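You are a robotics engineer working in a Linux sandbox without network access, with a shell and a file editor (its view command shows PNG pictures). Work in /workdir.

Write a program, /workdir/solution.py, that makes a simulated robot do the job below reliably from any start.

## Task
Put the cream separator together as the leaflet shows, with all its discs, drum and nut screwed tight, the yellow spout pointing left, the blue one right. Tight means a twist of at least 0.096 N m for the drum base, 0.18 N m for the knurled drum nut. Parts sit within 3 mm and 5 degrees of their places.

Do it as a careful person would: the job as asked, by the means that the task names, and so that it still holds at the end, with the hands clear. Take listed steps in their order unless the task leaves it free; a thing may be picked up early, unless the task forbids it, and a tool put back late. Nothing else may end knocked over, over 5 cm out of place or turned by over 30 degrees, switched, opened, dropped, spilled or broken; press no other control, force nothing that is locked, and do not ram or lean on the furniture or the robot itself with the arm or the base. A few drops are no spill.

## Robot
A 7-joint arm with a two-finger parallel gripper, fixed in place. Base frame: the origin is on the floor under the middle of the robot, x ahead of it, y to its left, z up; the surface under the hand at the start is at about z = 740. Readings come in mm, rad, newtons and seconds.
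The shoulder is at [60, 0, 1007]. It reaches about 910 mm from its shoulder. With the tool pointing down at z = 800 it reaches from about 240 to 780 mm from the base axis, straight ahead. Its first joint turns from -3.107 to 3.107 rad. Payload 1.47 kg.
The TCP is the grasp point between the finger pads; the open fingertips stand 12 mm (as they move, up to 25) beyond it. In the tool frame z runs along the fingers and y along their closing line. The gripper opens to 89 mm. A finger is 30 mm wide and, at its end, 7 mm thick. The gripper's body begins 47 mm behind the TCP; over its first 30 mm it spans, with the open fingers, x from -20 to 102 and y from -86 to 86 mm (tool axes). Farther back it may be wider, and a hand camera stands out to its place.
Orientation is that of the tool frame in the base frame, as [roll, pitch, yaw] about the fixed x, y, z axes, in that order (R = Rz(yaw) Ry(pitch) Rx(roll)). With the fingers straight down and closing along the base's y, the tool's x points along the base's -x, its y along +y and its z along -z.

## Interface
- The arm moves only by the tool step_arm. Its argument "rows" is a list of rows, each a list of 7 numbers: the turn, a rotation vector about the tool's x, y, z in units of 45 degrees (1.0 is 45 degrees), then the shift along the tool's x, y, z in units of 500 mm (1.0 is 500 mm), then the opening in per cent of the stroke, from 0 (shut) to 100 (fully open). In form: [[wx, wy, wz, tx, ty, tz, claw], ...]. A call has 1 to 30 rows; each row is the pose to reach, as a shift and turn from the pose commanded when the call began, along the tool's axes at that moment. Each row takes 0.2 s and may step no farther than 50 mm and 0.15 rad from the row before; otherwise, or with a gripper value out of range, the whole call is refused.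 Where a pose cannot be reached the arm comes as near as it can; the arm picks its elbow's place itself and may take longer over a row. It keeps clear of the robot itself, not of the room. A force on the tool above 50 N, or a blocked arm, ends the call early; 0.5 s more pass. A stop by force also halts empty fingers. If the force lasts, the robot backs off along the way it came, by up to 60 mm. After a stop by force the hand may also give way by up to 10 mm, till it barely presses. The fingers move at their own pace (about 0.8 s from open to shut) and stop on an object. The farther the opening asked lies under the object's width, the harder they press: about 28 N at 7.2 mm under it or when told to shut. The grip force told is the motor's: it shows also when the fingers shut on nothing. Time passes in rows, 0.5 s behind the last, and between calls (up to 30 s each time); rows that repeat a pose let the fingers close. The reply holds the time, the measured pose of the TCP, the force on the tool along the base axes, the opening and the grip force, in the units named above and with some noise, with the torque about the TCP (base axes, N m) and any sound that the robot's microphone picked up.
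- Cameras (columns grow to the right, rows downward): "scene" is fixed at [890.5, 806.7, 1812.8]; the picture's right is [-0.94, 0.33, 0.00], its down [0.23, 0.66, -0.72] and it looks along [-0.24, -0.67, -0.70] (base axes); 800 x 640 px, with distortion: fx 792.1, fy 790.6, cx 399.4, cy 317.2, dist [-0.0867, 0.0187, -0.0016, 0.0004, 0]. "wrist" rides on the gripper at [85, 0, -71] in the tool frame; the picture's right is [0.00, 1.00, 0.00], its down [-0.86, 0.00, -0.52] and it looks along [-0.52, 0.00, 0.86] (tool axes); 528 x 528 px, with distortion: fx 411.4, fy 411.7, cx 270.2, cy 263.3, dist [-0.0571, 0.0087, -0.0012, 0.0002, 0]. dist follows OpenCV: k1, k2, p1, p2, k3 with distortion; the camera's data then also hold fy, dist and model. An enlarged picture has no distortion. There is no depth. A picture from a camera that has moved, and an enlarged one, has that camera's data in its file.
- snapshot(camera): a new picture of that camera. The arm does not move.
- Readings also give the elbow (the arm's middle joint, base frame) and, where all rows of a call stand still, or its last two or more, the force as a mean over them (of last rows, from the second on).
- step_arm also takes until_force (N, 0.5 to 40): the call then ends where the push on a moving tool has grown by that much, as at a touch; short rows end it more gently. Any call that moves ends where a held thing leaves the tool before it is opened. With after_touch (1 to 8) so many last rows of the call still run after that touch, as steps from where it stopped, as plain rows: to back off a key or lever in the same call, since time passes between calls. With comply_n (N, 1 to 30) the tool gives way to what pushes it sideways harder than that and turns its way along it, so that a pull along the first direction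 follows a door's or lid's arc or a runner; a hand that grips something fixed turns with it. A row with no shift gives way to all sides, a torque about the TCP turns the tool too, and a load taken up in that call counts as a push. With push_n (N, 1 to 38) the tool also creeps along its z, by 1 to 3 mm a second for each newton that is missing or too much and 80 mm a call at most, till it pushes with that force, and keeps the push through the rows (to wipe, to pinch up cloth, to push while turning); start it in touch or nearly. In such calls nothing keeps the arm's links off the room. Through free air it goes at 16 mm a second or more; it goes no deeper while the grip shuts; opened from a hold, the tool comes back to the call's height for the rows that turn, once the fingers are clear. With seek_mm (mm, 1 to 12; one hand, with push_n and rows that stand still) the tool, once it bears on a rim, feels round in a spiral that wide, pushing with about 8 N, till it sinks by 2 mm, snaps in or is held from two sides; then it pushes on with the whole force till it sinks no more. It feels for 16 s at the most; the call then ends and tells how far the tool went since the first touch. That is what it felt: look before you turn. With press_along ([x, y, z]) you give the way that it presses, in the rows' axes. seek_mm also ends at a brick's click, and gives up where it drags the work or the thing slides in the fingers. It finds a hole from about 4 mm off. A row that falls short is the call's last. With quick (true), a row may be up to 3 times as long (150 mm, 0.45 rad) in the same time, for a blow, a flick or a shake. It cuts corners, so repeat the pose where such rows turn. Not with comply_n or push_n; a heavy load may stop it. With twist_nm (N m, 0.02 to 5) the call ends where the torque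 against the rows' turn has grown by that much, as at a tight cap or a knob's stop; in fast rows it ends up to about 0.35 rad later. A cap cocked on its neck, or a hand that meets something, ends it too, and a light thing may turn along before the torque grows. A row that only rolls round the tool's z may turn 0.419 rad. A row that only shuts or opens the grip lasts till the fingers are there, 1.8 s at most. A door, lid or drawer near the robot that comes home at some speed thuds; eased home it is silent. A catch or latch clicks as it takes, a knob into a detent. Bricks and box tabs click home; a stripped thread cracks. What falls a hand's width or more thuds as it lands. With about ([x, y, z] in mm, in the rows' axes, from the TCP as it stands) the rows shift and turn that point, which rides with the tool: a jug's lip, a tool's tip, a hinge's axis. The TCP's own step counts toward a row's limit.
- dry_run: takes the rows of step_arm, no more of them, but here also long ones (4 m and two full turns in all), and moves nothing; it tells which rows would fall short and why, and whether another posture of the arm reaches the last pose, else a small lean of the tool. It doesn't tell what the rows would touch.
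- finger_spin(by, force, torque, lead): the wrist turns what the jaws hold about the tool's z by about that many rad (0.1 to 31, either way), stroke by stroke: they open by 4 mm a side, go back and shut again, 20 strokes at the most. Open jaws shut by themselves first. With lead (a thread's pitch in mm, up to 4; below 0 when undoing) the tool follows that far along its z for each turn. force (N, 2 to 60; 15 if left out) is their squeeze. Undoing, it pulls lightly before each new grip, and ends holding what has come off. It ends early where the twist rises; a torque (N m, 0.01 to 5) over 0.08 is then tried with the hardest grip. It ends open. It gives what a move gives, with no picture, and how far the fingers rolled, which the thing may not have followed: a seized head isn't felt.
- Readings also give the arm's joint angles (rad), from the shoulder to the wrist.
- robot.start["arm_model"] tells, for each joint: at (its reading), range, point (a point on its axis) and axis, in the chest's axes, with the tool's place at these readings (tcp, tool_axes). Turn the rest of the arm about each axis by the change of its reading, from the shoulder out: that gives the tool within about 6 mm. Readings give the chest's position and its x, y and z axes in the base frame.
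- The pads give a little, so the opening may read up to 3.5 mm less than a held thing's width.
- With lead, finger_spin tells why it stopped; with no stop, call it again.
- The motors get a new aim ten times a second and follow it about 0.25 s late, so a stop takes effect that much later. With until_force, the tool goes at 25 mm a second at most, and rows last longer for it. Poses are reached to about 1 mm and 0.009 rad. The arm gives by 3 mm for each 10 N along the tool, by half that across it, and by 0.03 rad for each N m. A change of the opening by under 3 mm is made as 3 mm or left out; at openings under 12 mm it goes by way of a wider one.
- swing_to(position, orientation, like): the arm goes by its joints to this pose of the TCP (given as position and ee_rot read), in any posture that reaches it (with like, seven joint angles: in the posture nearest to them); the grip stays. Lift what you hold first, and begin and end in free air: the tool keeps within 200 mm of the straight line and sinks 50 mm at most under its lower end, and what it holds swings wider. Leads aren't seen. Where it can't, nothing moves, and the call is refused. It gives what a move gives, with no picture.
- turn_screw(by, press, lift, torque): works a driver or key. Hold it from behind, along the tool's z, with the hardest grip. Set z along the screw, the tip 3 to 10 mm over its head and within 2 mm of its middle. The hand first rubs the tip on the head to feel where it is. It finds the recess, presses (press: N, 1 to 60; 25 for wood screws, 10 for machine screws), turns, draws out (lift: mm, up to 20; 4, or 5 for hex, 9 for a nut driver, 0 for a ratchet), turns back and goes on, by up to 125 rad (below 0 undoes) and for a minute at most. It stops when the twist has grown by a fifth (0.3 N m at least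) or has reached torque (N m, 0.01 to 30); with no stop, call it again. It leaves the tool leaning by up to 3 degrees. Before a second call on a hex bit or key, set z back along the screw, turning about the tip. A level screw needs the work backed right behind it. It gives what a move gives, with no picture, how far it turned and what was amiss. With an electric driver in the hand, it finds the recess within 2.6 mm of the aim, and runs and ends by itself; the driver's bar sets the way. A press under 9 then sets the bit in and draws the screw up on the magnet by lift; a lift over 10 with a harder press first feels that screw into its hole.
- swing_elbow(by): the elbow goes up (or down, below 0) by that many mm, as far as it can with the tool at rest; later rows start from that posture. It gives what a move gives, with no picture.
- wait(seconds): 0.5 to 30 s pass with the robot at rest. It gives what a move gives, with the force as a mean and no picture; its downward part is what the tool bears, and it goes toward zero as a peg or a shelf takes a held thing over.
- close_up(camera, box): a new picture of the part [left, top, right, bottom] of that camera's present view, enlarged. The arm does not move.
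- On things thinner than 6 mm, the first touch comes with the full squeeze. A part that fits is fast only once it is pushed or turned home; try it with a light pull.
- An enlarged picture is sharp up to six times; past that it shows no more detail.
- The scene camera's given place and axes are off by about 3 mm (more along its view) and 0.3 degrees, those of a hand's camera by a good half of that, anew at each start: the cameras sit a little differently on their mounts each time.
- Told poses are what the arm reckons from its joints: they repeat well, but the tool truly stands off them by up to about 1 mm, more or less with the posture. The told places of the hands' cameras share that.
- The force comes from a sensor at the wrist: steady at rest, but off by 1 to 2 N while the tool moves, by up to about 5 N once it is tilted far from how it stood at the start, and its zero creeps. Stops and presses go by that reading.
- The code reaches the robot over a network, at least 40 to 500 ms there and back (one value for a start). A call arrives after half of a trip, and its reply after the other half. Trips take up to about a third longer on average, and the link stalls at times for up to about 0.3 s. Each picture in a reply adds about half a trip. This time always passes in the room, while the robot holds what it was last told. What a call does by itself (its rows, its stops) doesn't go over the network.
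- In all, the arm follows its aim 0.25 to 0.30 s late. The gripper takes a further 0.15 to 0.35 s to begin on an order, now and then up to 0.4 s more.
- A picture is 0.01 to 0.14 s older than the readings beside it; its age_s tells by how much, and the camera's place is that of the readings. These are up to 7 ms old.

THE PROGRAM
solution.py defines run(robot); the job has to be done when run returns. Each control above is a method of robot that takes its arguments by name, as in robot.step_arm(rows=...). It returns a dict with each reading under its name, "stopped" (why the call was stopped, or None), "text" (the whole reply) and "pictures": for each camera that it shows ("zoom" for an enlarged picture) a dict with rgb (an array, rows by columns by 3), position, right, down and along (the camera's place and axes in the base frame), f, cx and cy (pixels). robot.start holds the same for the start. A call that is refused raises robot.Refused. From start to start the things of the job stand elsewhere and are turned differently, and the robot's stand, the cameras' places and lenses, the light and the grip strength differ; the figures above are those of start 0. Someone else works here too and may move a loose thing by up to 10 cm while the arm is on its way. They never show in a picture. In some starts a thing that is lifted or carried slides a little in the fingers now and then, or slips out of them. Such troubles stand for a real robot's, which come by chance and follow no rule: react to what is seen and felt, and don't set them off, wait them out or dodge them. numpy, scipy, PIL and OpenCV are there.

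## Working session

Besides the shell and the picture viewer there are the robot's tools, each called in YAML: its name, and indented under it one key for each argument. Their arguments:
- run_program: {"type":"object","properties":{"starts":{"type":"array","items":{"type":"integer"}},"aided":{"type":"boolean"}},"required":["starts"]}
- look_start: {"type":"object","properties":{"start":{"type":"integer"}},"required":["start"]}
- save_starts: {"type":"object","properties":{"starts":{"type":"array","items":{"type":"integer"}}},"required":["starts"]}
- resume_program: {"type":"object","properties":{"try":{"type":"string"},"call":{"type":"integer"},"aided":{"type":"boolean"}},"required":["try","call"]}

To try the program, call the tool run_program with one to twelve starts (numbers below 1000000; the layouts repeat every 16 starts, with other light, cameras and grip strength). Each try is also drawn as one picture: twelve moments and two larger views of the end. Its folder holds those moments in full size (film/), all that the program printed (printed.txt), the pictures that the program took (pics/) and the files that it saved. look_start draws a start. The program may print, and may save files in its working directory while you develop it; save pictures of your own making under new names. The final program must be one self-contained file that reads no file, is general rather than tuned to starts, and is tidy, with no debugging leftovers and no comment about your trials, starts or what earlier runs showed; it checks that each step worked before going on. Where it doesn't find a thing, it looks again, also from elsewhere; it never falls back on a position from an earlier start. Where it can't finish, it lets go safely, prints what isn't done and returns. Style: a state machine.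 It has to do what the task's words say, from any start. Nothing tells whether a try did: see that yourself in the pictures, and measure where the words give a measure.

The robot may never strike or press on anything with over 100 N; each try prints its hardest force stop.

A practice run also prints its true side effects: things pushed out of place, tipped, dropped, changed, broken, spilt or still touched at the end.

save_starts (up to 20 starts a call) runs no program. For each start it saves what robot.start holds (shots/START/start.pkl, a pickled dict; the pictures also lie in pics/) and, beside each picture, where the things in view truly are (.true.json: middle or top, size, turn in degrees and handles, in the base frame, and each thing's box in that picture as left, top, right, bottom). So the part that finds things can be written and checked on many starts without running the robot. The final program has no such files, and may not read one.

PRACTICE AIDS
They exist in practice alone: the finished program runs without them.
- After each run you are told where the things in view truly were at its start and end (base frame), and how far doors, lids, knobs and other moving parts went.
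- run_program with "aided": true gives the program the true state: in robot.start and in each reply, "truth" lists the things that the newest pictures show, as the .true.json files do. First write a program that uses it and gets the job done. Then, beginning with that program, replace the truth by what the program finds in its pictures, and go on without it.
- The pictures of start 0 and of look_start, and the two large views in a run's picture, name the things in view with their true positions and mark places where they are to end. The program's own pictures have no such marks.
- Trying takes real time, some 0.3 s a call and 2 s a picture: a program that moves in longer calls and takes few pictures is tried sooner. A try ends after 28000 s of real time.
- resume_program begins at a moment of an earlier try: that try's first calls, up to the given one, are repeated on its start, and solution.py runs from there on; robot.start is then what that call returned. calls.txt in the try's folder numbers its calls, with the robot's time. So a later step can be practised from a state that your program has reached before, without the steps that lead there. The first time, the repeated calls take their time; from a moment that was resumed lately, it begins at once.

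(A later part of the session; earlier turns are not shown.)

View /workdir/v/a.png

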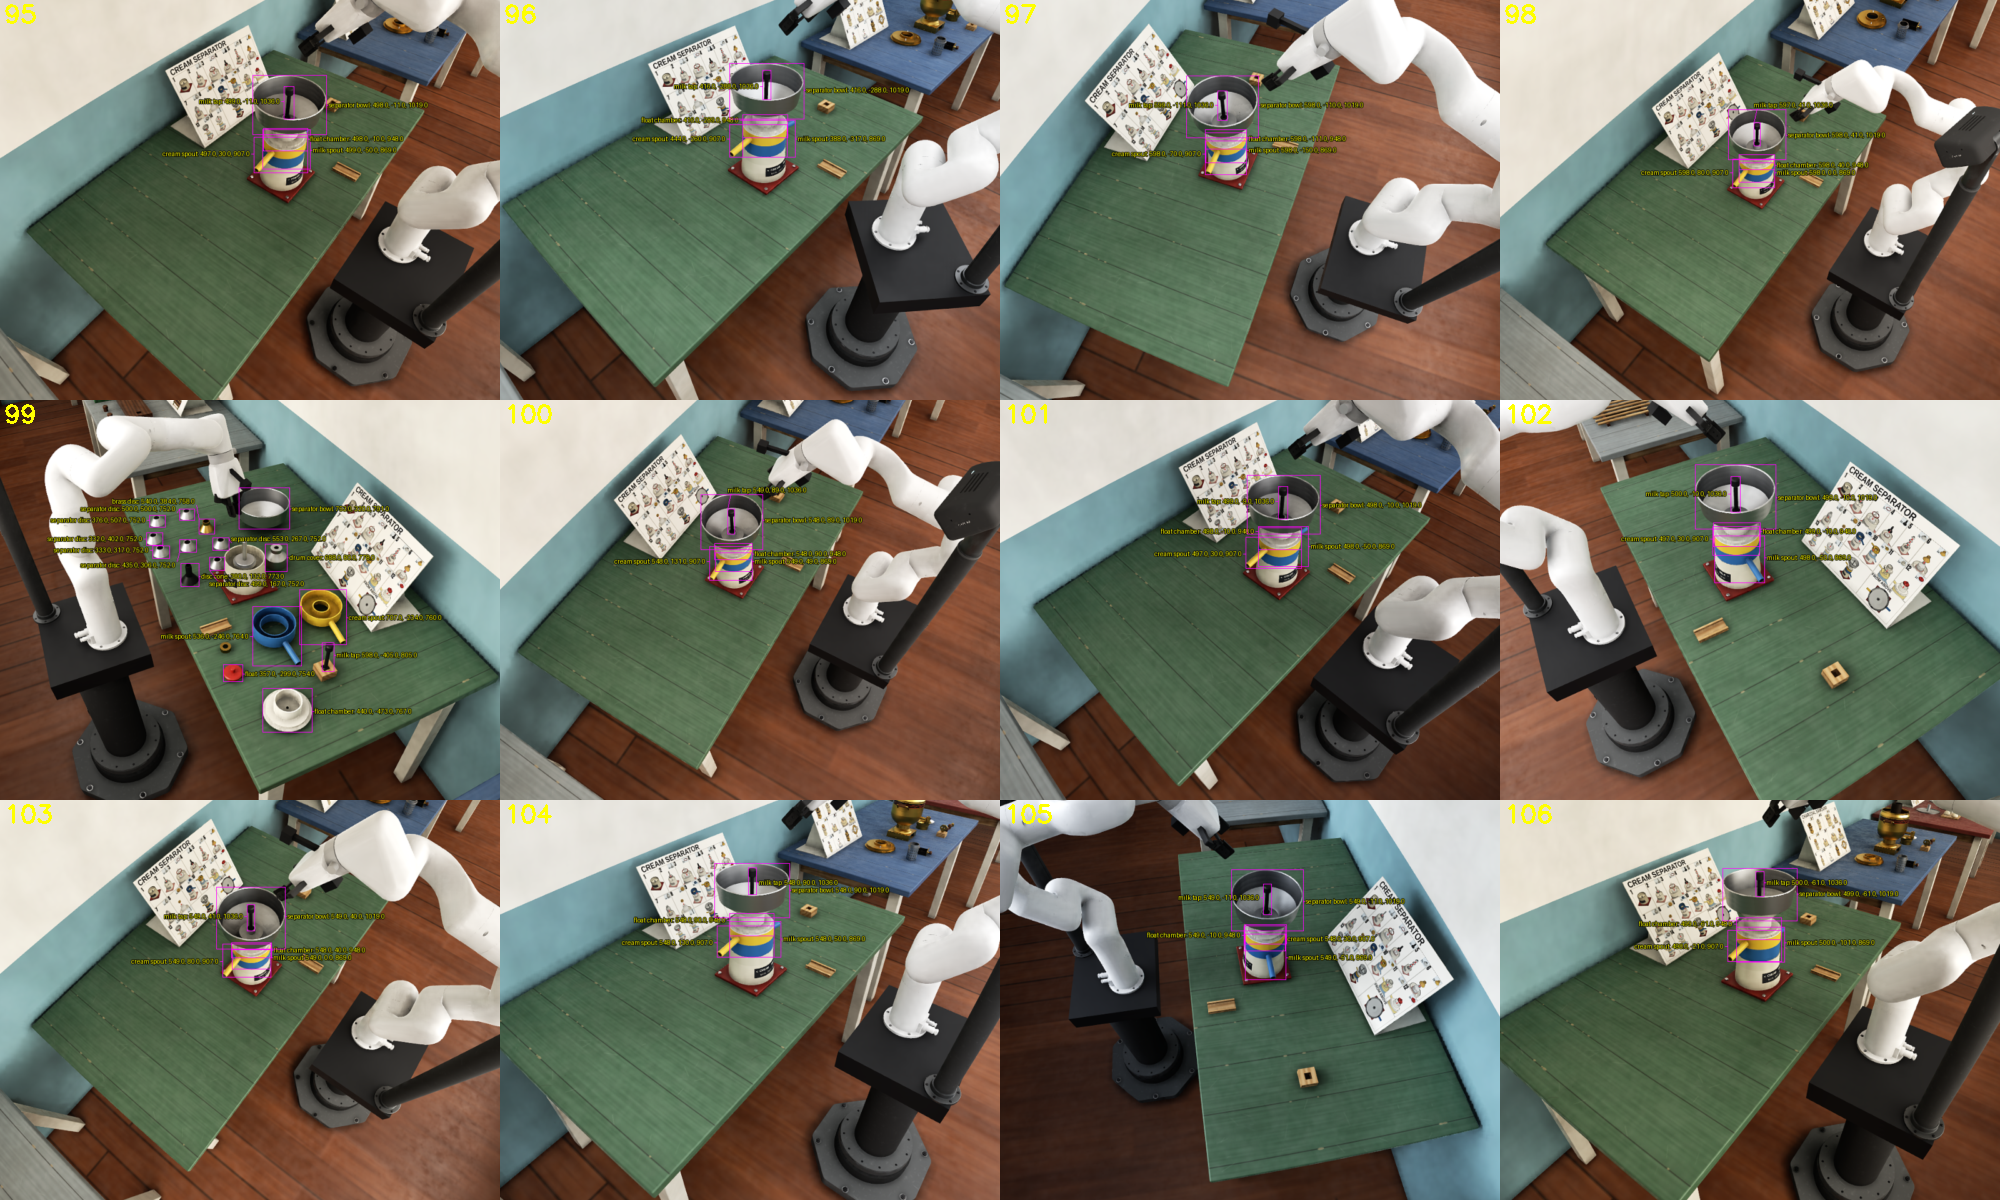

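```bash
cd /workdir && grep -H -E "left the tool|not in the fingers|does not show" runs/0{23,24,25,28,30,31,32,35,38,39}_*/printed.txt | sed 's/runs.//; s/.printed.txt//; s/; the commanded.*//' | grep -v DROP | cut -c1-130; ls -d runs/0{23,24,25,28,30,31,32,35,38,39}_* | wc -l
```

```text
023_start0:float chamber: stopped in row 6: the held thing left the tool
023_start0:float chamber: it is not in the fingers
023_start3:drum base: it does not show in the fingers
023_start3:drum base: it does not show in the fingers
023_start3:drum base: it does not show in the fingers
023_start3:drum base: it does not show in the fingers
023_start3:drum base: it does not show in the fingers
023_start3:drum base: it does not show in the fingers
023_start3:drum base: it does not show in the fingers
023_start3:drum base: it does not show in the fingers
023_start3:drum base: it does not show in the fingers
023_start4:blue spout: stopped in row 7: the held thing left the tool
023_start4:blue spout: it is not in the fingers
023_start4:float chamber: stopped in row 10: the held thing left the tool
023_start4:float chamber: it is not in the fingers
024_start2:yellow spout: stopped in row 7: the held thing left the tool
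024_start2:yellow spout: it is not in the fingers
025_start17:drum base: stopped in row 6: the held thing left the tool
025_start17:drum base: it is not in the fingers
028_start34:rubber ring: stopped in row 10: the held thing left the tool
028_start34:rubber ring: it is not in the fingers
028_start46:rubber ring: stopped in row 3: the held thing left the tool
030_start40:drum base: it is not in the fingers
030_start40:rubber ring: it is not in the fingers
030_start40:brass disc: it is not in the fingers
030_start41:drum base: it is not in the fingers
030_start41:rubber ring: it is not in the fingers
030_start41:disc cone: it is not in the fingers
030_start42:drum base: it is not in the fingers
030_start42:rubber ring: it is not in the fingers
030_start42:disc cone: it is not in the fingers
030_start42:brass disc: it is not in the fingers
030_start42:drum cover: it is not in the fingers
030_start42:float chamber: it is not in the fingers
030_start43:drum base: it is not in the fingers
030_start43:rubber ring: it is not in the fingers
030_start43:disc cone: it is not in the fingers
030_start43:steel disc: it is not in the fingers
030_start43:steel disc: it is not in the fingers
030_start43:brass disc: it is not in the fingers
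030_start43:drum cover: it is not in the fingers
030_start44:drum base: it is not in the fingers
030_start44:disc cone: it is not in the fingers
030_start44:brass disc: it is not in the fingers
030_start44:drum cover: it is not in the fingers
030_start45:drum base: it is not in the fingers
030_start45:disc cone: it is not in the fingers
030_start45:brass disc: it is not in the fingers
030_start45:drum nut: it is not in the fingers
030_start45:yellow spout: it is not in the fingers
030_start45:float chamber: it is not in the fingers
030_start45:float: it is not in the fingers
030_start45:milk tap: stopped in row 12: the held thing left the tool
030_start45:milk tap: it is not in the fingers
030_start45:milk tap: stopped in row 10: the held thing left the tool
030_start45:milk tap: it is not in the fingers
030_start45:milk tap: stopped in row 15: the held thing left the tool
030_start45:milk tap: it is not in the fingers
031_start51:drum base: stopped in row 6: the held thing left the tool
031_start51:drum base: it is not in the fingers
031_start51:drum base: stopped in row 6: the held thing left the tool
031_start51:drum base: it is not in the fingers
031_start51:drum cover: stopped in row 6: the held thing left the tool
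031_start51:drum cover: it is not in the fingers
031_start54:rubber ring: stopped in row 6: the held thing left the tool
031_start54:rubber ring: it is not in the fingers
031_start56:brass disc: stopped in row 5: the held thing left the tool
031_start56:brass disc: it is not in the fingers
031_start56:brass disc: stopped in row 6: the held thing left the tool
031_start56:brass disc: it is not in the fingers
032_start64:brass disc: stopped in row 6: the held thing left the tool
032_start64:brass disc: it is not in the fingers
032_start67:steel disc: it does not show on the fingers
032_start67:blue spout: stopped in row 7: the held thing left the tool
032_start67:blue spout: it is not in the fingers
032_start68:drum nut: stopped in row 5: the held thing left the tool
032_start68:drum nut: it is not in the fingers
035_start71:brass disc: stopped in row 6: the held thing left the tool
035_start71:brass disc: it is not in the fingers
035_start79:rubber ring: stopped in row 6: the held thing left the tool
035_start79:rubber ring: it is not in the fingers
035_start79:float chamber: stopped in row 6: the held thing left the tool
035_start79:float chamber: it is not in the fingers
035_start80:drum base: stopped in row 5: the held thing left the tool
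035_start80:drum base: it is not in the fingers
035_start80:bowl: stopped in row 12: the held thing left the tool
035_start80:bowl: it is not in the fingers
035_start81:milk tap: stopped in row 5: the held thing left the tool
035_start81:milk tap: it is not in the fingers
038_start93:disc cone: stopped in row 9: the held thing left the tool
038_start93:disc cone: it is not in the fingers
038_start93:drum cover: stopped in row 6: the held thing left the tool
038_start93:drum cover: it is not in the fingers
039_start100:yellow spout: stopped in row 11: the held thing left the tool
039_start100:yellow spout: it is not in the fingers
039_start96:steel disc: it does not show on the fingers
039_start99:rubber ring: stopped in row 15: the held thing left the tool
039_start99:rubber ring: it is not in the fingers
95
```

run_program:
  starts: [107,108,109,110,111,112,113,114,115,116,117,118]
  aided: false

```text
start 107: the program ran to its end; ended at 1266 s after 723 calls; force stops 0; side effects: none; picture: runs/040_start107/film.png
truly, at the start (base frame, mm): rubber ring middle [357.0, -45.0, 742.0], turned -121.0 degrees; disc cone middle [449.0, 153.0, 773.0], turned -70.0 degrees; separator disc middle [343.0, 275.0, 752.0], turned -71.0 degrees; separator disc middle [358.0, 392.0, 752.0], turned 22.0 degrees; separator disc middle [432.0, 593.0, 752.0], turned -24.0 degrees; separator disc middle [544.0, 175.0, 752.0], turned -100.0 degrees; separator disc middle [459.0, 278.0, 752.0], turned -95.0 degrees; separator disc middle [465.0, 395.0, 752.0], turned -2.0 degrees; separator disc middle [546.0, 264.0, 752.0], turned -100.0 degrees; brass disc middle [575.0, 436.0, 758.0], turned -40.0 degrees; drum cover middle [674.0, 94.0, 778.0],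 turned 77.0 degrees; milk spout middle [526.0, -206.0, 764.0], turned -99.0 degrees; cream spout middle [699.0, -192.0, 760.0], turned -95.0 degrees; float chamber middle [402.0, -458.0, 767.0], turned 72.0 degrees; float middle [351.0, 67.0, 754.0], turned -151.0 degrees; separator bowl middle [776.0, 349.0, 791.0], turned 138.0 degrees
truly, at the end (base frame, mm): milk spout middle [548.0, 0.0, 869.0], turned -90.0 degrees; cream spout middle [547.0, 79.0, 907.0], turned 90.0 degrees; float chamber middle [549.0, 39.0, 948.0], turned 132.0 degrees; separator bowl middle [549.0, 39.0, 1019.0], turned 154.0 degrees; milk tap middle [549.0, 40.0, 1036.0], turned -60.0 degrees
drum base: it is no longer where it was seen
The separator is put together.

start 108: the program ran to its end; ended at 1323 s after 760 calls; force stops 0; side effects: none; picture: runs/040_start108/film.png
truly, at the start (base frame, mm): rubber ring middle [315.0, -162.0, 752.0], turned -90.0 degrees; disc cone middle [426.0, 135.0, 773.0], turned -51.0 degrees; separator disc middle [294.0, 253.0, 752.0], turned 137.0 degrees; separator disc middle [294.0, 404.0, 752.0], turned 145.0 degrees; separator disc middle [366.0, 575.0, 752.0], turned 106.0 degrees; separator disc middle [394.0, 250.0, 752.0], turned 13.0 degrees; separator disc middle [397.0, 380.0, 752.0], turned 1.0 degrees; separator disc middle [486.0, 506.0, 752.0], turned 7.0 degrees; separator disc middle [492.0, 227.0, 752.0], turned -95.0 degrees; brass disc middle [512.0, 339.0, 758.0], turned 0.0 degrees; drum cover middle [369.0, -46.0, 778.0], turned 24.0 degrees; milk spout middle [498.0, -297.0, 764.0], turned -91.0 degrees; cream spout middle [669.0, -281.0, 760.0], turned -91.0 degrees; float chamber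 middle [385.0, -512.0, 767.0], turned -69.0 degrees; float middle [335.0, -318.0, 754.0], turned -91.0 degrees; separator bowl middle [705.0, 311.0, 791.0], turned -58.0 degrees
truly, at the end (base frame, mm): milk spout middle [498.0, -50.0, 869.0], turned -90.0 degrees; cream spout middle [498.0, 30.0, 907.0], turned 90.0 degrees; float chamber middle [498.0, -10.0, 948.0], turned -10.0 degrees; separator bowl middle [498.0, -10.0, 1019.0], turned -86.0 degrees; milk tap middle [498.0, -9.0, 1036.0], turned -45.0 degrees
steel disc: it does not show on the fingers
The separator is put together.

start 109: the program ran to its end; ended at 1392 s after 768 calls; force stops 0; side effects: none; picture: runs/040_start109/film.png
truly, at the start (base frame, mm): rubber ring middle [292.0, -167.0, 747.0], turned -95.0 degrees; disc cone middle [528.0, 115.0, 773.0], turned -76.0 degrees; separator disc middle [312.0, 161.0, 752.0], turned -30.0 degrees; separator disc middle [319.0, 349.0, 752.0], turned -173.0 degrees; separator disc middle [300.0, 487.0, 752.0], turned 43.0 degrees; separator disc middle [415.0, 237.0, 752.0], turned -61.0 degrees; separator disc middle [490.0, 366.0, 752.0], turned -1.0 degrees; separator disc middle [474.0, 454.0, 752.0], turned -105.0 degrees; separator disc middle [606.0, 281.0, 752.0], turned -9.0 degrees; brass disc middle [582.0, 431.0, 758.0], turned -128.0 degrees; drum cover middle [291.0, -63.0, 778.0], turned -90.0 degrees; milk spout middle [504.0, -255.0, 764.0], turned 75.0 degrees; cream spout middle [685.0, -188.0, 760.0], turned -90.0 degrees; float chamber middle [431.0, -477.0, 767.0], turned 99.0 degrees; float middle [280.0, -473.0, 754.0], turned -70.0 degrees; separator bowl middle [791.0, 266.0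, 791.0], turned -163.0 degrees
truly, at the end (base frame, mm): milk spout middle [498.0, -51.0, 869.0], turned -90.0 degrees; cream spout middle [498.0, 30.0, 907.0], turned 90.0 degrees; float chamber middle [498.0, -11.0, 948.0], turned 145.0 degrees; separator bowl middle [499.0, -11.0, 1019.0], turned -147.0 degrees; milk tap middle [499.0, -11.0, 1036.0], turned -45.0 degrees
steel disc: it is no longer where it was seen
steel disc: stopped in row 15: the arm was blocked (forearm on something outside); the commanded pose is now the measured one
The separator is put together.

start 110: the program ran to its end; ended at 1576 s after 886 calls; force stops 0; side effects: none; picture: runs/040_start110/film.png
truly, at the start (base frame, mm): rubber ring middle [358.0, -212.0, 751.0], turned -87.0 degrees; disc cone middle [375.0, -314.0, 773.0], turned -43.0 degrees; separator disc middle [349.0, 122.0, 752.0], turned -62.0 degrees; separator disc middle [346.0, 265.0, 752.0], turned 71.0 degrees; separator disc middle [331.0, 401.0, 752.0], turned 79.0 degrees; separator disc middle [563.0, 87.0, 752.0], turned -123.0 degrees; separator disc middle [452.0, 307.0, 752.0], turned -80.0 degrees; separator disc middle [517.0, 450.0, 752.0], turned -116.0 degrees; separator disc middle [458.0, 143.0, 752.0], turned -175.0 degrees; brass disc middle [554.0, 321.0, 758.0], turned -66.0 degrees; drum cover middle [415.0, -114.0, 778.0], turned -89.0 degrees; milk spout middle [537.0, -345.0, 764.0], turned -90.0 degrees; cream spout middle [717.0, -249.0, 760.0], turned 100.0 degrees; float chamber middle [346.0, -536.0, 767.0], turned -135.0 degrees; float middle [496.0, -526.0, 754.0], turned 128.0 degrees; separator bowl middle [845.0, 190.0, 791.0], turned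 -108.0 degrees
truly, at the end (base frame, mm): milk spout middle [547.0, -100.0, 869.0], turned -90.0 degrees; cream spout middle [549.0, -20.0, 907.0], turned 90.0 degrees; float chamber middle [549.0, -60.0, 948.0], turned -79.0 degrees; separator bowl middle [549.0, -60.0, 1019.0], turned -168.0 degrees; milk tap middle [636.0, -267.0, 750.0], turned -14.0 degrees
steel disc: it does not sit in its place
milk tap: stopped in row 13: the held thing left the tool; the commanded pose is now the measured one
milk tap: it is not in the fingers
milk tap: the hand finds no room to take it
milk tap: the hand finds no room to take it
milk tap: the hand finds no room to take it
milk tap: the hand finds no room to take it
milk tap: the hand finds no room to take it
milk tap: the hand finds no room to take it
milk tap: the hand finds no room to take it
milk tap: the hand finds no room to take it
milk tap: the hand finds no room to take it
milk tap: the hand finds no room to take it
milk tap: the hand finds no room to take it
milk tap: the hand finds no room to take it
milk tap: the hand finds no room to take it
Not done: milk tap

start 111: the program ran to its end; ended at 1449 s after 847 calls; force stops 0; side effects: none; picture: runs/040_start111/film.png
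truly, at the start (base frame, mm): rubber ring middle [344.0, -172.0, 751.0], turned -88.0 degrees; disc cone middle [519.0, 112.0, 773.0], turned -89.0 degrees; separator disc middle [305.0, 208.0, 752.0], turned -154.0 degrees; separator disc middle [275.0, 325.0, 752.0], turned 134.0 degrees; separator disc middle [327.0, 447.0, 752.0], turned -18.0 degrees; separator disc middle [446.0, 217.0, 752.0], turned -12.0 degrees; separator disc middle [371.0, 333.0, 752.0], turned -99.0 degrees; separator disc middle [533.0, 466.0, 752.0], turned -147.0 degrees; separator disc middle [542.0, 203.0, 752.0], turned 74.0 degrees; brass disc middle [588.0, 361.0, 758.0], turned -122.0 degrees; drum cover middle [334.0, -59.0, 778.0], turned 22.0 degrees; milk spout middle [488.0, -228.0, 764.0], turned -82.0 degrees; cream spout middle [679.0, -229.0, 760.0], turned -94.0 degrees; float chamber middle [434.0, -461.0, 767.0], turned 97.0 degrees; float middle [257.0, -301.0, 754.0], turned -140.0 degrees; separator bowl middle [797.0, 229.0, 791.0], turned 49.0 degrees
truly, at the end (base frame, mm): milk spout middle [498.0, -50.0, 869.0], turned -90.0 degrees; cream spout middle [498.0, 30.0, 907.0], turned 89.0 degrees; float chamber middle [498.0, -10.0, 948.0], turned 145.0 degrees; separator bowl middle [499.0, -11.0, 1019.0], turned 4.0 degrees; milk tap middle [499.0, -11.0, 1036.0], turned 178.0 degrees
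milk tap: stopped in row 13: the held thing left the tool; the commanded pose is now the measured one
milk tap: it is not in the fingers
milk tap: there is no clear way
milk tap: there is no clear way
The separator is put together.

start 112: the program ran to its end; ended at 1589 s after 787 calls; force stops 0; side effects: none; picture: runs/040_start112/film.png
truly, at the start (base frame, mm): rubber ring middle [193.0, -267.0, 752.0], turned -135.0 degrees; disc cone middle [331.0, -177.0, 773.0], turned -128.0 degrees; separator disc middle [456.0, 42.0, 752.0], turned -145.0 degrees; separator disc middle [536.0, 87.0, 752.0], turned -138.0 degrees; separator disc middle [670.0, 223.0, 752.0], turned -102.0 degrees; separator disc middle [485.0, -184.0, 752.0], turned -97.0 degrees; separator disc middle [687.0, 18.0, 752.0], turned -36.0 degrees; separator disc middle [814.0, 75.0, 752.0], turned -81.0 degrees; separator disc middle [557.0, -59.0, 752.0], turned 8.0 degrees; brass disc middle [829.0, -69.0, 758.0], turned -132.0 degrees; drum cover middle [546.0, -385.0, 778.0], turned 102.0 degrees; milk spout middle [246.0, -440.0, 764.0], turned -139.0 degrees; cream spout middle [407.0, -558.0, 760.0], turned -148.0 degrees; float chamber middle [-7.0, -539.0, 767.0], turned -7.0 degrees; float middle [51.0, -396.0, 754.0], turned -148.0 degrees; separator bowl middle [785.0, -238.0, 791.0], turned 44.0 degrees
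truly, at the end (base frame, mm): milk spout middle [387.0, -315.0, 869.0], turned -135.0 degrees; cream spout middle [445.0, -260.0, 907.0], turned 44.0 degrees; float chamber middle [416.0, -288.0, 948.0], turned 53.0 degrees; separator bowl middle [416.0, -289.0, 1019.0], turned 41.0 degrees; milk tap middle [416.0, -289.0, 1036.0], turned -90.0 degrees
drum base: it is no longer where it was seen
steel disc: it does not sit in its place
The separator is put together.

start 113: the program ran to its end; ended at 1271 s after 722 calls; force stops 0; side effects: none; picture: runs/040_start113/film.png
truly, at the start (base frame, mm): rubber ring middle [434.0, -336.0, 742.0], turned -125.0 degrees; disc cone middle [411.0, -51.0, 773.0], turned -145.0 degrees; separator disc middle [404.0, 158.0, 752.0], turned 126.0 degrees; separator disc middle [394.0, 264.0, 752.0], turned 68.0 degrees; separator disc middle [425.0, 408.0, 752.0], turned -179.0 degrees; separator disc middle [537.0, 161.0, 752.0], turned -92.0 degrees; separator disc middle [533.0, 268.0, 752.0], turned -76.0 degrees; separator disc middle [553.0, 412.0, 752.0], turned 146.0 degrees; separator disc middle [521.0, 33.0, 752.0], turned -115.0 degrees; brass disc middle [632.0, 220.0, 758.0], turned -173.0 degrees; drum cover middle [452.0, -154.0, 778.0], turned -92.0 degrees; milk spout middle [596.0, -335.0, 764.0], turned -100.0 degrees; cream spout middle [775.0, -336.0, 760.0], turned -96.0 degrees; float chamber middle [393.0, -581.0, 767.0], turned 108.0 degrees; float middle [539.0, -625.0, 754.0], turned 88.0 degrees; separator bowl middle [728.0, 60.0, 791.0], turned 1.0 degrees
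truly, at the end (base frame, mm): milk spout middle [598.0, -151.0, 869.0], turned -90.0 degrees; cream spout middle [598.0, -71.0, 907.0], turned 90.0 degrees; float chamber middle [598.0, -110.0, 948.0], turned 153.0 degrees; separator bowl middle [598.0, -110.0, 1019.0], turned -12.0 degrees; milk tap middle [598.0, -110.0, 1036.0], turned -60.0 degrees
blue spout: it is no longer where it was seen
The separator is put together.

start 114: the program ran to its end; ended at 1556 s after 808 calls; force stops 0; side effects: none; picture: runs/040_start114/film.png
truly, at the start (base frame, mm): rubber ring middle [425.0, -114.0, 752.0], turned -95.0 degrees; disc cone middle [546.0, 159.0, 773.0], turned -58.0 degrees; separator disc middle [422.0, 307.0, 752.0], turned 21.0 degrees; separator disc middle [428.0, 416.0, 752.0], turned -15.0 degrees; separator disc middle [405.0, 533.0, 752.0], turned 69.0 degrees; separator disc middle [516.0, 319.0, 752.0], turned -82.0 degrees; separator disc middle [556.0, 439.0, 752.0], turned -112.0 degrees; separator disc middle [595.0, 590.0, 752.0], turned 59.0 degrees; separator disc middle [640.0, 193.0, 752.0], turned 1.0 degrees; brass disc middle [657.0, 379.0, 758.0], turned -161.0 degrees; drum cover middle [426.0, -13.0, 778.0], turned 13.0 degrees; milk spout middle [588.0, -163.0, 764.0], turned -95.0 degrees; cream spout middle [768.0, -204.0, 760.0], turned -95.0 degrees; float chamber middle [459.0, -462.0, 767.0], turned -170.0 degrees; float middle [432.0, -321.0, 754.0], turned -108.0 degrees; separator bowl middle [844.0, 309.0, 791.0], turned -171.0 degrees
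truly, at the end (base frame, mm): milk spout middle [598.0, -1.0, 869.0], turned -90.0 degrees; cream spout middle [598.0, 79.0, 907.0], turned 90.0 degrees; float chamber middle [598.0, 39.0, 948.0], turned -124.0 degrees; separator bowl middle [598.0, 39.0, 1019.0], turned 131.0 degrees; milk tap middle [599.0, 39.0, 1036.0], turned -60.0 degrees
steel disc: it does not sit in its place
float: it does not sit in its place
The separator is put together.

start 115: the program ran to its end; ended at 1634 s after 847 calls; force stops 0; side effects: none; picture: runs/040_start115/film.png
truly, at the start (base frame, mm): rubber ring middle [390.0, -117.0, 752.0], turned -90.0 degrees; disc cone middle [380.0, 132.0, 773.0], turned 163.0 degrees; separator disc middle [333.0, 317.0, 752.0], turned 163.0 degrees; separator disc middle [332.0, 402.0, 752.0], turned 91.0 degrees; separator disc middle [376.0, 507.0, 752.0], turned 18.0 degrees; separator disc middle [499.0, 167.0, 752.0], turned -121.0 degrees; separator disc middle [435.0, 306.0, 752.0], turned 37.0 degrees; separator disc middle [500.0, 500.0, 752.0], turned 17.0 degrees; separator disc middle [553.0, 267.0, 752.0], turned -97.0 degrees; brass disc middle [540.0, 384.0, 758.0], turned -93.0 degrees; drum cover middle [688.0, 80.0, 778.0], turned 163.0 degrees; milk spout middle [536.0, -246.0, 764.0], turned -87.0 degrees; cream spout middle [707.0, -234.0, 760.0], turned -92.0 degrees; float chamber middle [440.0, -473.0, 767.0], turned -163.0 degrees; float middle [357.0, -299.0, 754.0], turned -100.0 degrees; separator bowl middle [753.0, 320.0, 791.0], turned 43.0 degrees
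truly, at the end (base frame, mm): milk spout middle [548.0, 0.0, 869.0], turned -90.0 degrees; cream spout middle [549.0, 80.0, 907.0], turned 90.0 degrees; float chamber middle [549.0, 39.0, 948.0], turned -118.0 degrees; separator bowl middle [550.0, 39.0, 1019.0], turned 41.0 degrees; milk tap middle [550.0, 38.0, 1036.0], turned -60.0 degrees
steel disc: it does not sit in its place
steel disc: it is no longer where it was seen
float chamber: it is no longer where it was seen
The separator is put together.

start 116: the program ran to its end; ended at 1361 s after 774 calls; force stops 0; side effects: none; picture: runs/040_start116/film.png
truly, at the start (base frame, mm): rubber ring middle [398.0, -85.0, 748.0], turned -107.0 degrees; disc cone middle [460.0, 228.0, 773.0], turned -121.0 degrees; separator disc middle [341.0, 343.0, 752.0], turned -87.0 degrees; separator disc middle [375.0, 485.0, 752.0], turned 67.0 degrees; separator disc middle [339.0, 630.0, 752.0], turned 55.0 degrees; separator disc middle [468.0, 349.0, 752.0], turned -99.0 degrees; separator disc middle [506.0, 444.0, 752.0], turned 41.0 degrees; separator disc middle [560.0, 593.0, 752.0], turned 117.0 degrees; separator disc middle [596.0, 320.0, 752.0], turned -102.0 degrees; brass disc middle [617.0, 495.0, 758.0], turned 80.0 degrees; drum cover middle [368.0, 72.0, 778.0], turned -42.0 degrees; milk spout middle [547.0, -159.0, 764.0], turned -90.0 degrees; cream spout middle [717.0, -184.0, 760.0], turned 102.0 degrees; float chamber middle [421.0, -389.0, 767.0], turned 145.0 degrees; float middle [332.0, -230.0, 754.0], turned -88.0 degrees; separator bowl middle [713.0, 146.0, 791.0], turned -97.0 degrees
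truly, at the end (base frame, mm): milk spout middle [549.0, 49.0, 869.0], turned -90.0 degrees; cream spout middle [548.0, 130.0, 907.0], turned 90.0 degrees; float chamber middle [549.0, 90.0, 948.0], turned -155.0 degrees; separator bowl middle [548.0, 89.0, 1019.0], turned -99.0 degrees; milk tap middle [549.0, 90.0, 1036.0], turned -45.0 degrees
steel disc: it does not sit in its place
steel disc: it does not sit in its place
brass disc: it is no longer where it was seen
The separator is put together.

start 117: the program ran to its end; ended at 1331 s after 765 calls; force stops 0; side effects: none; picture: runs/040_start117/film.png
truly, at the start (base frame, mm): rubber ring middle [298.0, -161.0, 748.0], turned -104.0 degrees; disc cone middle [339.0, -1.0, 773.0], turned 112.0 degrees; separator disc middle [286.0, 237.0, 752.0], turned -96.0 degrees; separator disc middle [286.0, 365.0, 752.0], turned 80.0 degrees; separator disc middle [353.0, 508.0, 752.0], turned 173.0 degrees; separator disc middle [429.0, 278.0, 752.0], turned -115.0 degrees; separator disc middle [386.0, 379.0, 752.0], turned -131.0 degrees; separator disc middle [520.0, 472.0, 752.0], turned -125.0 degrees; separator disc middle [542.0, 251.0, 752.0], turned 123.0 degrees; brass disc middle [533.0, 361.0, 758.0], turned -104.0 degrees; drum cover middle [501.0, 142.0, 778.0], turned -92.0 degrees; milk spout middle [483.0, -239.0, 764.0], turned -79.0 degrees; cream spout middle [650.0, -235.0, 760.0], turned -89.0 degrees; float chamber middle [419.0, -453.0, 767.0], turned -179.0 degrees; float middle [298.0, -374.0, 754.0], turned 174.0 degrees; separator bowl middle [746.0, 253.0, 791.0], turned 65.0 degrees
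truly, at the end (base frame, mm): milk spout middle [498.0, -50.0, 869.0], turned -91.0 degrees; cream spout middle [498.0, 30.0, 907.0], turned 90.0 degrees; float chamber middle [498.0, -10.0, 948.0], turned -134.0 degrees; separator bowl middle [498.0, -10.0, 1019.0], turned 34.0 degrees; milk tap middle [499.0, -11.0, 1036.0], turned -45.0 degrees
steel disc: it does not sit in its place
steel disc: it does not sit in its place
The separator is put together.

start 118: the program ran to its end; ended at 1271 s after 779 calls; force stops 0; side effects: none; picture: runs/040_start118/film.png
truly, at the start (base frame, mm): rubber ring middle [341.0, -168.0, 752.0], turned -91.0 degrees; disc cone middle [283.0, 39.0, 773.0], turned -101.0 degrees; separator disc middle [314.0, 157.0, 752.0], turned -51.0 degrees; separator disc middle [303.0, 288.0, 752.0], turned -11.0 degrees; separator disc middle [306.0, 389.0, 752.0], turned -80.0 degrees; separator disc middle [418.0, 257.0, 752.0], turned -82.0 degrees; separator disc middle [417.0, 351.0, 752.0], turned 26.0 degrees; separator disc middle [467.0, 464.0, 752.0], turned -122.0 degrees; separator disc middle [596.0, 131.0, 752.0], turned -116.0 degrees; brass disc middle [553.0, 357.0, 758.0], turned 28.0 degrees; drum cover middle [326.0, -71.0, 778.0], turned -84.0 degrees; milk spout middle [473.0, -223.0, 764.0], turned -95.0 degrees; cream spout middle [653.0, -319.0, 760.0], turned -94.0 degrees; float chamber middle [425.0, -459.0, 767.0], turned -154.0 degrees; float middle [265.0, -427.0, 754.0], turned 150.0 degrees; separator bowl middle [794.0, 174.0, 791.0], turned -144.0 degrees
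truly, at the end (base frame, mm): rubber ring middle [498.0, -10.0, 840.0], turned -41.0 degrees; disc cone middle [498.0, -10.0, 878.0], turned -121.0 degrees; separator disc middle [499.0, -10.0, 865.0], turned -95.0 degrees; separator disc middle [303.0, 288.0, 752.0], turned -11.0 degrees; separator disc middle [498.0, -10.0, 878.0], turned -140.0 degrees; separator disc middle [499.0, -10.0, 869.0], turned -140.0 degrees; separator disc middle [498.0, -10.0, 874.0], turned -20.0 degrees; separator disc middle [498.0, -10.0, 882.0], turned 178.0 degrees; separator disc middle [499.0, -10.0, 861.0], turned -131.0 degrees; brass disc middle [553.0, 357.0, 758.0], turned 28.0 degrees; drum cover middle [326.0, -71.0, 778.0], turned -84.0 degrees; milk spout middle [473.0, -223.0, 764.0], turned -95.0 degrees; cream spout middle [653.0, -319.0, 760.0], turned -94.0 degrees; float chamber middle [425.0, -459.0, 767.0], turned -154.0 degrees; float middle [265.0, -427.0, 754.0], turned 150.0 degrees; separator bowl middle [794.0, 174.0, 791.0], turned -144.0 degrees
steel disc: it is no longer where it was seen
steel disc: it is no longer where it was seen
steel disc: it is no longer where it was seen
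steel disc: it is no longer where it was seen
steel disc: it is no longer where it was seen
steel disc: it is no longer where it was seen
steel disc: it is no longer where it was seen
steel disc: it is no longer where it was seen
steel disc: it is no longer where it was seen
steel disc: it is no longer where it was seen
steel disc: it is no longer where it was seen
steel disc: it is no longer where it was seen
steel disc: it is no longer where it was seen
steel disc: it is no longer where it was seen
steel disc: it is no longer where it was seen
steel disc: it is no longer where it was seen
steel disc: it is no longer where it was seen
steel disc: it is no longer where it was seen
Not done: steel disc, brass disc, drum cover, drum nut, blue spout, yellow spout, float chamber, float, bowl, milk tap
```

```bash
cd /workdir
diff solution.py runs/040_start118/solution.py && echo same; sed -n 1,475p src/b_vision.py | sed -n 140,475p
```

```text
same
        and the share of the outline that nothing else hides."""
        spacing = max(2.0, 4.0 * norm(place[:3, 3] - self.eye) / self.focal[0])
        points, tangents = [], []
        for solid in shape.solids:
            frame = place @ solid.place
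            local, along = solid.outline(apply(inverse(frame), self.eye), spacing)
            points.append(apply(frame, local))
            tangents.append(along @ frame[:3, :3].T)
        for start, end in (apply(place, line) for line in shape.lines):
            points.append(np.linspace(start, end, 20))
            tangents.append(np.tile(unit(end - start), (20, 1)))
        points, tangents = np.vstack(points), np.vstack(tangents)
        own = np.ones(len(points), bool)
        for solid in shape.solids:
            to_solid = inverse(place @ solid.place)
            own &= ~solid.hides(apply(to_solid, points), apply(to_solid, self.eye))
        points, tangents = points[own], tangents[own]
        shown = self.shows(points, others)
        points, tangents = points[shown], tangents[shown]
        pixels = self.project(points)
        along = unit(self.project(points + 0.2 * tangents) - pixels)
        return points, pixels, along[:, ::-1] * [1, -1], shown.mean()

    def unexplained(self, colour, things):
        """A copy with only the edges by a colour that no known thing accounts for, blurred."""
        weights = cv2.dilate(self.colours[colour], np.ones((5, 5))) * self.open_area() / 255
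        for thing in things:
            for pixel in self.outline(*thing, things)[1].astype(int):
                cv2.circle(weights, pixel.tolist(), 3, 0, -1)
        rest = copy.copy(self)
        rest.edges = cv2.GaussianBlur(self.edges * weights[..., None], (0, 0), 1.7)
        return rest

    def edge_offsets(self, pixels, normals, window):
        """How far along each normal the likeliest edge lies, and its strength (0 to 1)."""
        steps = np.arange(-window - 1, window + 1.01, 0.5)
        line = pixels[:, None] + steps[:, None] * normals[:, None]
        side = (normals[:, ::-1] * [1, -1])[:, None]
        values = sum(self.sample(self.image, line + k * side) for k in (-1, 0, 1)) / 3
        slope = np.linalg.norm(values[:, 2:] - values[:, :-2], axis=2)
        before, here, after = slope[:, :-2], slope[:, 1:-1], slope[:, 2:]
        contrast = here / (values[:, 2:-2].mean(2) + 30)
        strength = contrast ** 2 / (contrast ** 2 + 0.06 ** 2)
        strength *= (here >= before) & (here > after)
        best = np.argmax(strength * np.exp(-0.8 * (steps[2:-2] / window) ** 2), 1)
        pick = np.arange(len(best)), best
        bend = np.minimum(before[pick] - 2 * here[pick] + after[pick], -1e-6)
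        between = np.clip(0.5 * (before[pick] - after[pick]) / bend, -1, 1)
        return steps[2:-2][best] + 0.5 * between, strength[pick]

    def colour_match(self, shape, place, others):
        """The share of the visible surface that has the part's colour."""
        solid = shape.solids[0]
        points, normals = solid.surface(max(3.0, solid.radius / 6))
        points, normals = apply(place, points + 0.3 * normals), normals @ place[:3, :3].T
        facing = (unit(self.eye - points) * normals).sum(1)
        points, facing = points[facing > 0.2], facing[facing > 0.2]
        shown = self.shows(points, [(shape, place), *others])
        if not shown.any():
            return 0.0
        match = self.colour(solid.colour, self.project(points[shown]))
        return float(np.average(match, weights=facing[shown]))


# ---------------------------------------------------------------- fitting outlines

class Fit:
    """A part's pose.  support: the share of its outline that lies on edges;
    shown: the share that was in sight; matches: the edge points that it rests on."""

    def __init__(self, shape, place, support=0.0, shown=0.0, matches=()):
        self.shape, self.place = shape, place
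        self.support, self.shown, self.matches = support, shown, matches

    @property
    def thing(self):
        return self.shape, self.place

    @property
    def good(self):
        return self.support > 0.5 and self.shown > 0.15


def slide(view, shape, place, shifts, others=()):
    """The best of the shifted poses by edge direction alone: (score, pose)."""
    points, _, normals, _ = view.outline(shape, place, others)
    if len(points) < 15:
        return 0.0, place
    keep = slice(None, None, len(points) // 150 + 1)
    points, normals = points[keep], normals[keep]
    double = np.c_[normals[:, 0] ** 2 - normals[:, 1] ** 2, 2 * normals[:, 0] * normals[:, 1]]
    scores = np.concatenate([
        np.einsum("spk,pk->s", view.sample(view.edges, view.sweep(points, batch)), double)
        for batch in np.array_split(shifts, len(shifts) // 200 + 1)])
    return float(scores.max()) / len(points), shifted(place, shifts[scores.argmax()])


def grid(reach, step, heights=(0,)):
    """Level shifts out to a distance, at each of some heights."""
    ticks = np.arange(-int(reach / step), int(reach / step) + 1) * step
    return np.array([(x, y, z) for x in ticks for y in ticks for z in heights
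                     if math.hypot(x, y) <= reach], float)


def refine(views, shape, place, loose, others=()):
    """Fits a part's outline to the edges in some views.  loose tells how far the
    pose may be off: three shifts and three turns, in base axes."""
    total, fit = np.zeros(6), Fit(shape, place)
    for window in (5.0, 4.0, 3.0, 2.0, 2.0):
        normal, pull = np.eye(6), -total / np.maximum(loose, 1e-9)
        hits, shares, matches = [], [], []
        for view in views:
            points, pixels, normals, share = view.outline(shape, place, others)
            if len(points) < 15:
                continue
            offsets, strength = view.edge_offsets(pixels, normals, window)
            slope = np.stack([((view.project(points + 0.1 * axis) - pixels) * normals).sum(1)
                              for axis in np.eye(3)], 1) / 0.1
            rates = np.c_[slope, np.cross(points - place[:3, 3], slope)] * loose
            weights = strength / (1 + (offsets / (0.35 * window)) ** 2)
            weights *= min(1.0, 40 / len(points)) / 0.5 ** 2
            normal += rates.T @ (rates * weights[:, None])
            pull += rates.T @ (weights * offsets)
            hits.append(strength * ramp(np.abs(offsets), 1.8, 0.9))
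            shares.append(share)
            matches.append((view, apply(inverse(place), points),
                            pixels + offsets[:, None] * normals, normals, weights))
        if not hits:
            break
        step = np.linalg.solve(normal, pull) * loose
        total += step
        place = shifted(turned(place, step[3:], place[:3, 3]), step[:3])
        fit = Fit(shape, place, float(np.concatenate(hits).mean()), max(shares), matches)
    return fit


def locate(view, shape, place, shifts, loose, others=()):
    """Looks for a part among shifted poses and fits it there."""
    return refine([view], shape, slide(view, shape, place, shifts, others)[1], loose, others)


def spread(shift, height, tilt, yaw=0.0):
    return np.array([shift, shift, height, tilt, tilt, yaw])


def likely_spots(view, marks, table, count):
    """Where on the table the colours of a view suggest that a part stands."""
    cell, area = 2.0, view.open_area()
    reach, way = 0.77 * (view.eye[2] - table), heading(view.camera[:3, 0])
    ticks = np.arange(-reach, reach, cell)[:, None]
    row, shifts = view.middle(table) + ticks * level(way), ticks * level(way + math.pi / 2)
    score = np.ones((len(ticks), len(ticks)), np.float32)
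    for inner, outer, height, colour in marks:
        pixels = view.sweep(row + height * UP, shifts)
        offsets = np.arange(-int(outer / cell) - 1, int(outer / cell) + 2) * cell
        radius = np.hypot(*np.meshgrid(offsets, offsets))
        kernel = (ramp(radius, inner - 1, inner + 1) * ramp(radius, outer + 1, outer - 1))
        kernel = (kernel / kernel.sum()).astype(np.float32)
        seen = view.sample(area, pixels)
        match = cv2.filter2D(view.colour(colour, pixels) * seen, -1, kernel)
        score *= np.clip(match / np.maximum(cv2.filter2D(seen, -1, kernel), 0.7), 0.02, 1)
    score **= 1 / len(marks)
    peaks = np.argwhere((score >= cv2.dilate(score, np.ones((15, 15)))) & (score > 0.3))
    peaks = sorted(map(tuple, peaks), key=lambda peak: -score[peak])[:count]
    return [(float(score[peak]), shifts[peak[0]] + row[peak[1]]) for peak in peaks]


def spun(view, shape, poses, shifts, others):
    """The best of some poses, each with its best shift."""
    return max((slide(view, shape, place, shifts, others) for place in poses),
               key=lambda scored: scored[0])[1]


def aim_pipe(view, shape, place, others):
    """A spout's pose turned to where its pipe shows, or None if it shows nowhere."""
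    pipe = shape.pipe
    tracks = apply(pipe.place, [(0, side, along) for side in (0, -17, 17)
                                for along in np.linspace(10, pipe.top - 4, 16)])
    poses = [place @ pose(rot(yaw * UP)) for yaw in np.radians(np.arange(0, 360, 2))]
    points = np.array([apply(spout_pose, tracks) for spout_pose in poses])
    shown = view.shows(points.reshape(-1, 3), [(shape.body, place), *others])
    colour = view.colour(pipe.colour, view.project(points))
    spine, left, right = np.split(colour * shown.reshape(colour.shape), 3, axis=1)
    scores = (spine * (1 - np.minimum(left, right))).mean(1)
    best = sum(np.roll(scores, shift) / (3 + abs(shift)) for shift in range(-4, 5)).argmax()
    if scores[best] < 0.4:
        return None
    poses = [poses[best] @ pose(rot(yaw * UP)) for yaw in np.radians(np.arange(-6, 7))]
    return spun(view, shape, poses, grid(1.5, 0.5), others)


def prop_up(view, fit, others):
    """The better of a fit on the table and one with the part propped up on something."""
    shape, place = fit.thing
    if lean(place) > 1:
        across, loose = unit(np.cross(place[:3, 2], UP)), looseness(shape, place)
        poses = [turned(place, tilt * across + yaw * UP, place[:3, 3])
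                 for tilt, yaw in itertools.product((0.04, 0.08, 0.12, 0.16), (-0.06, 0, 0.06))]
    else:
        poses, loose = [raised(place, 4), raised(place, 8)], spread(3, 2, 0.05, 0.1 * shape.keyed)
        for tilt, yaw in itertools.product((0.07, 0.15, 0.3), np.radians(np.arange(0, 360, 45))):
            poses.append(turned(place, tilt * level(yaw + math.pi / 2),
                                place[:3, 3] + shape.radius * level(yaw)))
    propped = refine([view], shape, spun(view, shape, poses, grid(12, 1.0), others), loose, others)
    return propped if propped.support > max(0.65, fit.support + 0.12) else fit


def looseness(shape, place):
    """How far the pose of a part at rest may be off."""
    if lean(place) > 1:
        return spread(3, 1, 0.04, 0.1)
    height, play, tilt = shape.stand
    if lean(place) > 0.03 or place[2, 3] > TABLE + height + 6:
        play, tilt = max(play, 2), max(tilt, 0.04)
    return spread(3, play, tilt, 0.1 * shape.keyed)


def standing_fits(view, shape, table, others):
    """Scored fits of a part that stands on the table."""
    for mark, spot in likely_spots(view, shape.marks, table, 10 if shape is DISC else 3):
        if mark < 0.45:
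            continue
        place = pose(None, spot + shape.stand[0] * UP)
        place = slide(view, shape.body, place, grid(7 + shape.top / 8, 1.5), others)[1]
        if shape.pipe:
            place = aim_pipe(view, shape, place, others)
        elif shape.keyed:
            place = spun(view, shape, [place @ pose(rot(yaw * UP))
                                       for yaw in np.radians(np.arange(0, 90, 3))],
                         grid(0, 1), others)
        if place is None:
            continue
        fit = refine([view], shape, place, looseness(shape, place), others)
        colour = view.colour_match(shape, fit.place, others)
        if fit.support > 0.5 and fit.shown > 0.45 and colour > 0.4:
            yield fit.support * (mark * colour * fit.shown) ** 0.5, fit


def on_table(view, fit, others):
    """Whether the table shows on most sides of a lying part."""
    middle = apply(fit.place, 0.4 * fit.shape.top * UP) - fit.shape.rolls[0][0] * UP
    radius = max(0.7 * fit.shape.top, 1.7 * fit.shape.radius)
    ring = middle + radius * np.array([level(angle) for angle in range(44)])
    ring = ring[view.shows(ring, others)]
    if len(ring) < 9:
        return False
    return view.colour("table", view.project(ring)).mean() > 0.6


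def lying_fits(view, shape, table, others):
    """Scored fits of a part that lies on its side."""
    spots = [spot for _, spot in likely_spots(
        view, [(0, 16, 20, "other"), (0, 16, 20, shape.solids[0].colour), (60, 80, 0, "table")],
        table, 30)]
    spots = [spot for spot in spots
             if view.shows(spot[None] + 15 * UP, others)[0]
             and all(norm(spot[:2] - place[:2, 3]) > other.radius + 8 for other, place in others)]
    for spot in spots[:4]:
        place = spun(view, shape, [shape.lying(spot, yaw)
                                   for yaw in np.radians(np.arange(0, 360, 10))],
                     grid(45, 2.5), others)
        fit = refine([view], shape, place, looseness(shape, place), others)
        colour = view.colour_match(shape, fit.place, others)
        if fit.support > 0.48 and fit.shown > 0.6 and colour > 0.6 and on_table(view, fit, others):
            yield fit.support * (colour * fit.shown) ** 0.5, fit


def detect(views, wanted, table, fixed, finder=standing_fits):
    """The parts that some views show on the table.  wanted tells how many of each
    shape there can be; fixed are things whose places are known."""
    scored = [found for view in views for shape in wanted
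              for found in finder(view, shape, table, fixed)]
    scored.sort(key=lambda found: -found[0] - 0.3 * found[1].shape.wide)
    things = []
    for _, fit in scored:
        known = [*fixed, *things]
        if sum(shape is fit.shape for shape, _ in things) >= wanted[fit.shape]:
            continue
        if any(apart(place, fit.place) < 0.8 * (shape.radius + fit.shape.radius)
               for shape, place in known if lean(fit.place) < 1):
            continue
        joint = refine(views, *fit.thing, looseness(*fit.thing), known)
        if (fit.matches[0][0].outline(*fit.thing, known)[3] > 0.4
                and (joint.good or lean(fit.place) < 1)):
            things.append(joint.thing)
    return things


def find_fallen(views, shape, table, others):
    """A part that has come to rest on or against other things, from two views of the spot."""
    for view, second in (views, views[::-1]):
        rest, shifts = view.unexplained(shape.solids[0].colour, others), grid(180, 5)
        guesses = sorted((slide(rest, shape.body, place, shifts)
                          for place in shape.body.tumbled(view.middle(table))),
                         key=lambda guess: -guess[0])
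        best, loose = Fit(shape, None, 0.55), spread(3, 5, 0.1)
        for _, place in guesses[:30]:
            place = locate(view, shape.body, place, grid(4, 1), loose, others).place
            depths = np.arange(-20, 21)[:, None] * unit(view.eye - place[:3, 3])
            place = slide(second, shape.body, place, depths, others)[1]
            fit = refine(views, shape.body, place, loose, others)
            if (fit.support > best.support and fit.shown > 0.6
                    and view.colour_match(shape, fit.place, others) > 0.55):
                best = fit
        place = best.place
        if place is not None and shape.pipe:
            place = aim_pipe(view, shape, place, others)
        if place is not None:
            return [(shape, place)]
    return []


def calibrate(fits, rim_height):
    """The camera's error on its mount and the housing's pose, from fits of the housing
    in many views and the height at which the fingers touched its rim."""
    first = fits[0].place
    start = pose(rot(heading(first[:3, 0]) * UP),
                 [*first[:2, 3], rim_height - HOUSING.top])
    matches = [match for fit in fits for match in fit.matches]
    loose = np.r_[2, 2, 2, 0.004, 0.004, 0.004, 5, 5, 0.2, 0.05, np.full(3 * len(matches), 0.3)]

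    def unpack(scaled):
        values = scaled * loose
        housing = shifted(start @ pose(rot(values[9] * UP)), values[6:9])
        return pose(rot(values[3:6]), values[:3]), housing, values[10:].reshape(-1, 3)

    def errors(scaled):
        correction, housing, sags = unpack(scaled)
        parts = [scaled]
        for (view, points, pixels, normals, weights), sag in zip(matches, sags):
            view.camera = view.told @ correction
            misses = view.project(apply(housing, points) + sag) - pixels
            parts.append((misses * normals).sum(1) * np.sqrt(weights))
        return np.concatenate(parts)

    return unpack(least_squares(errors, np.zeros(len(loose))).x)[:2]
```

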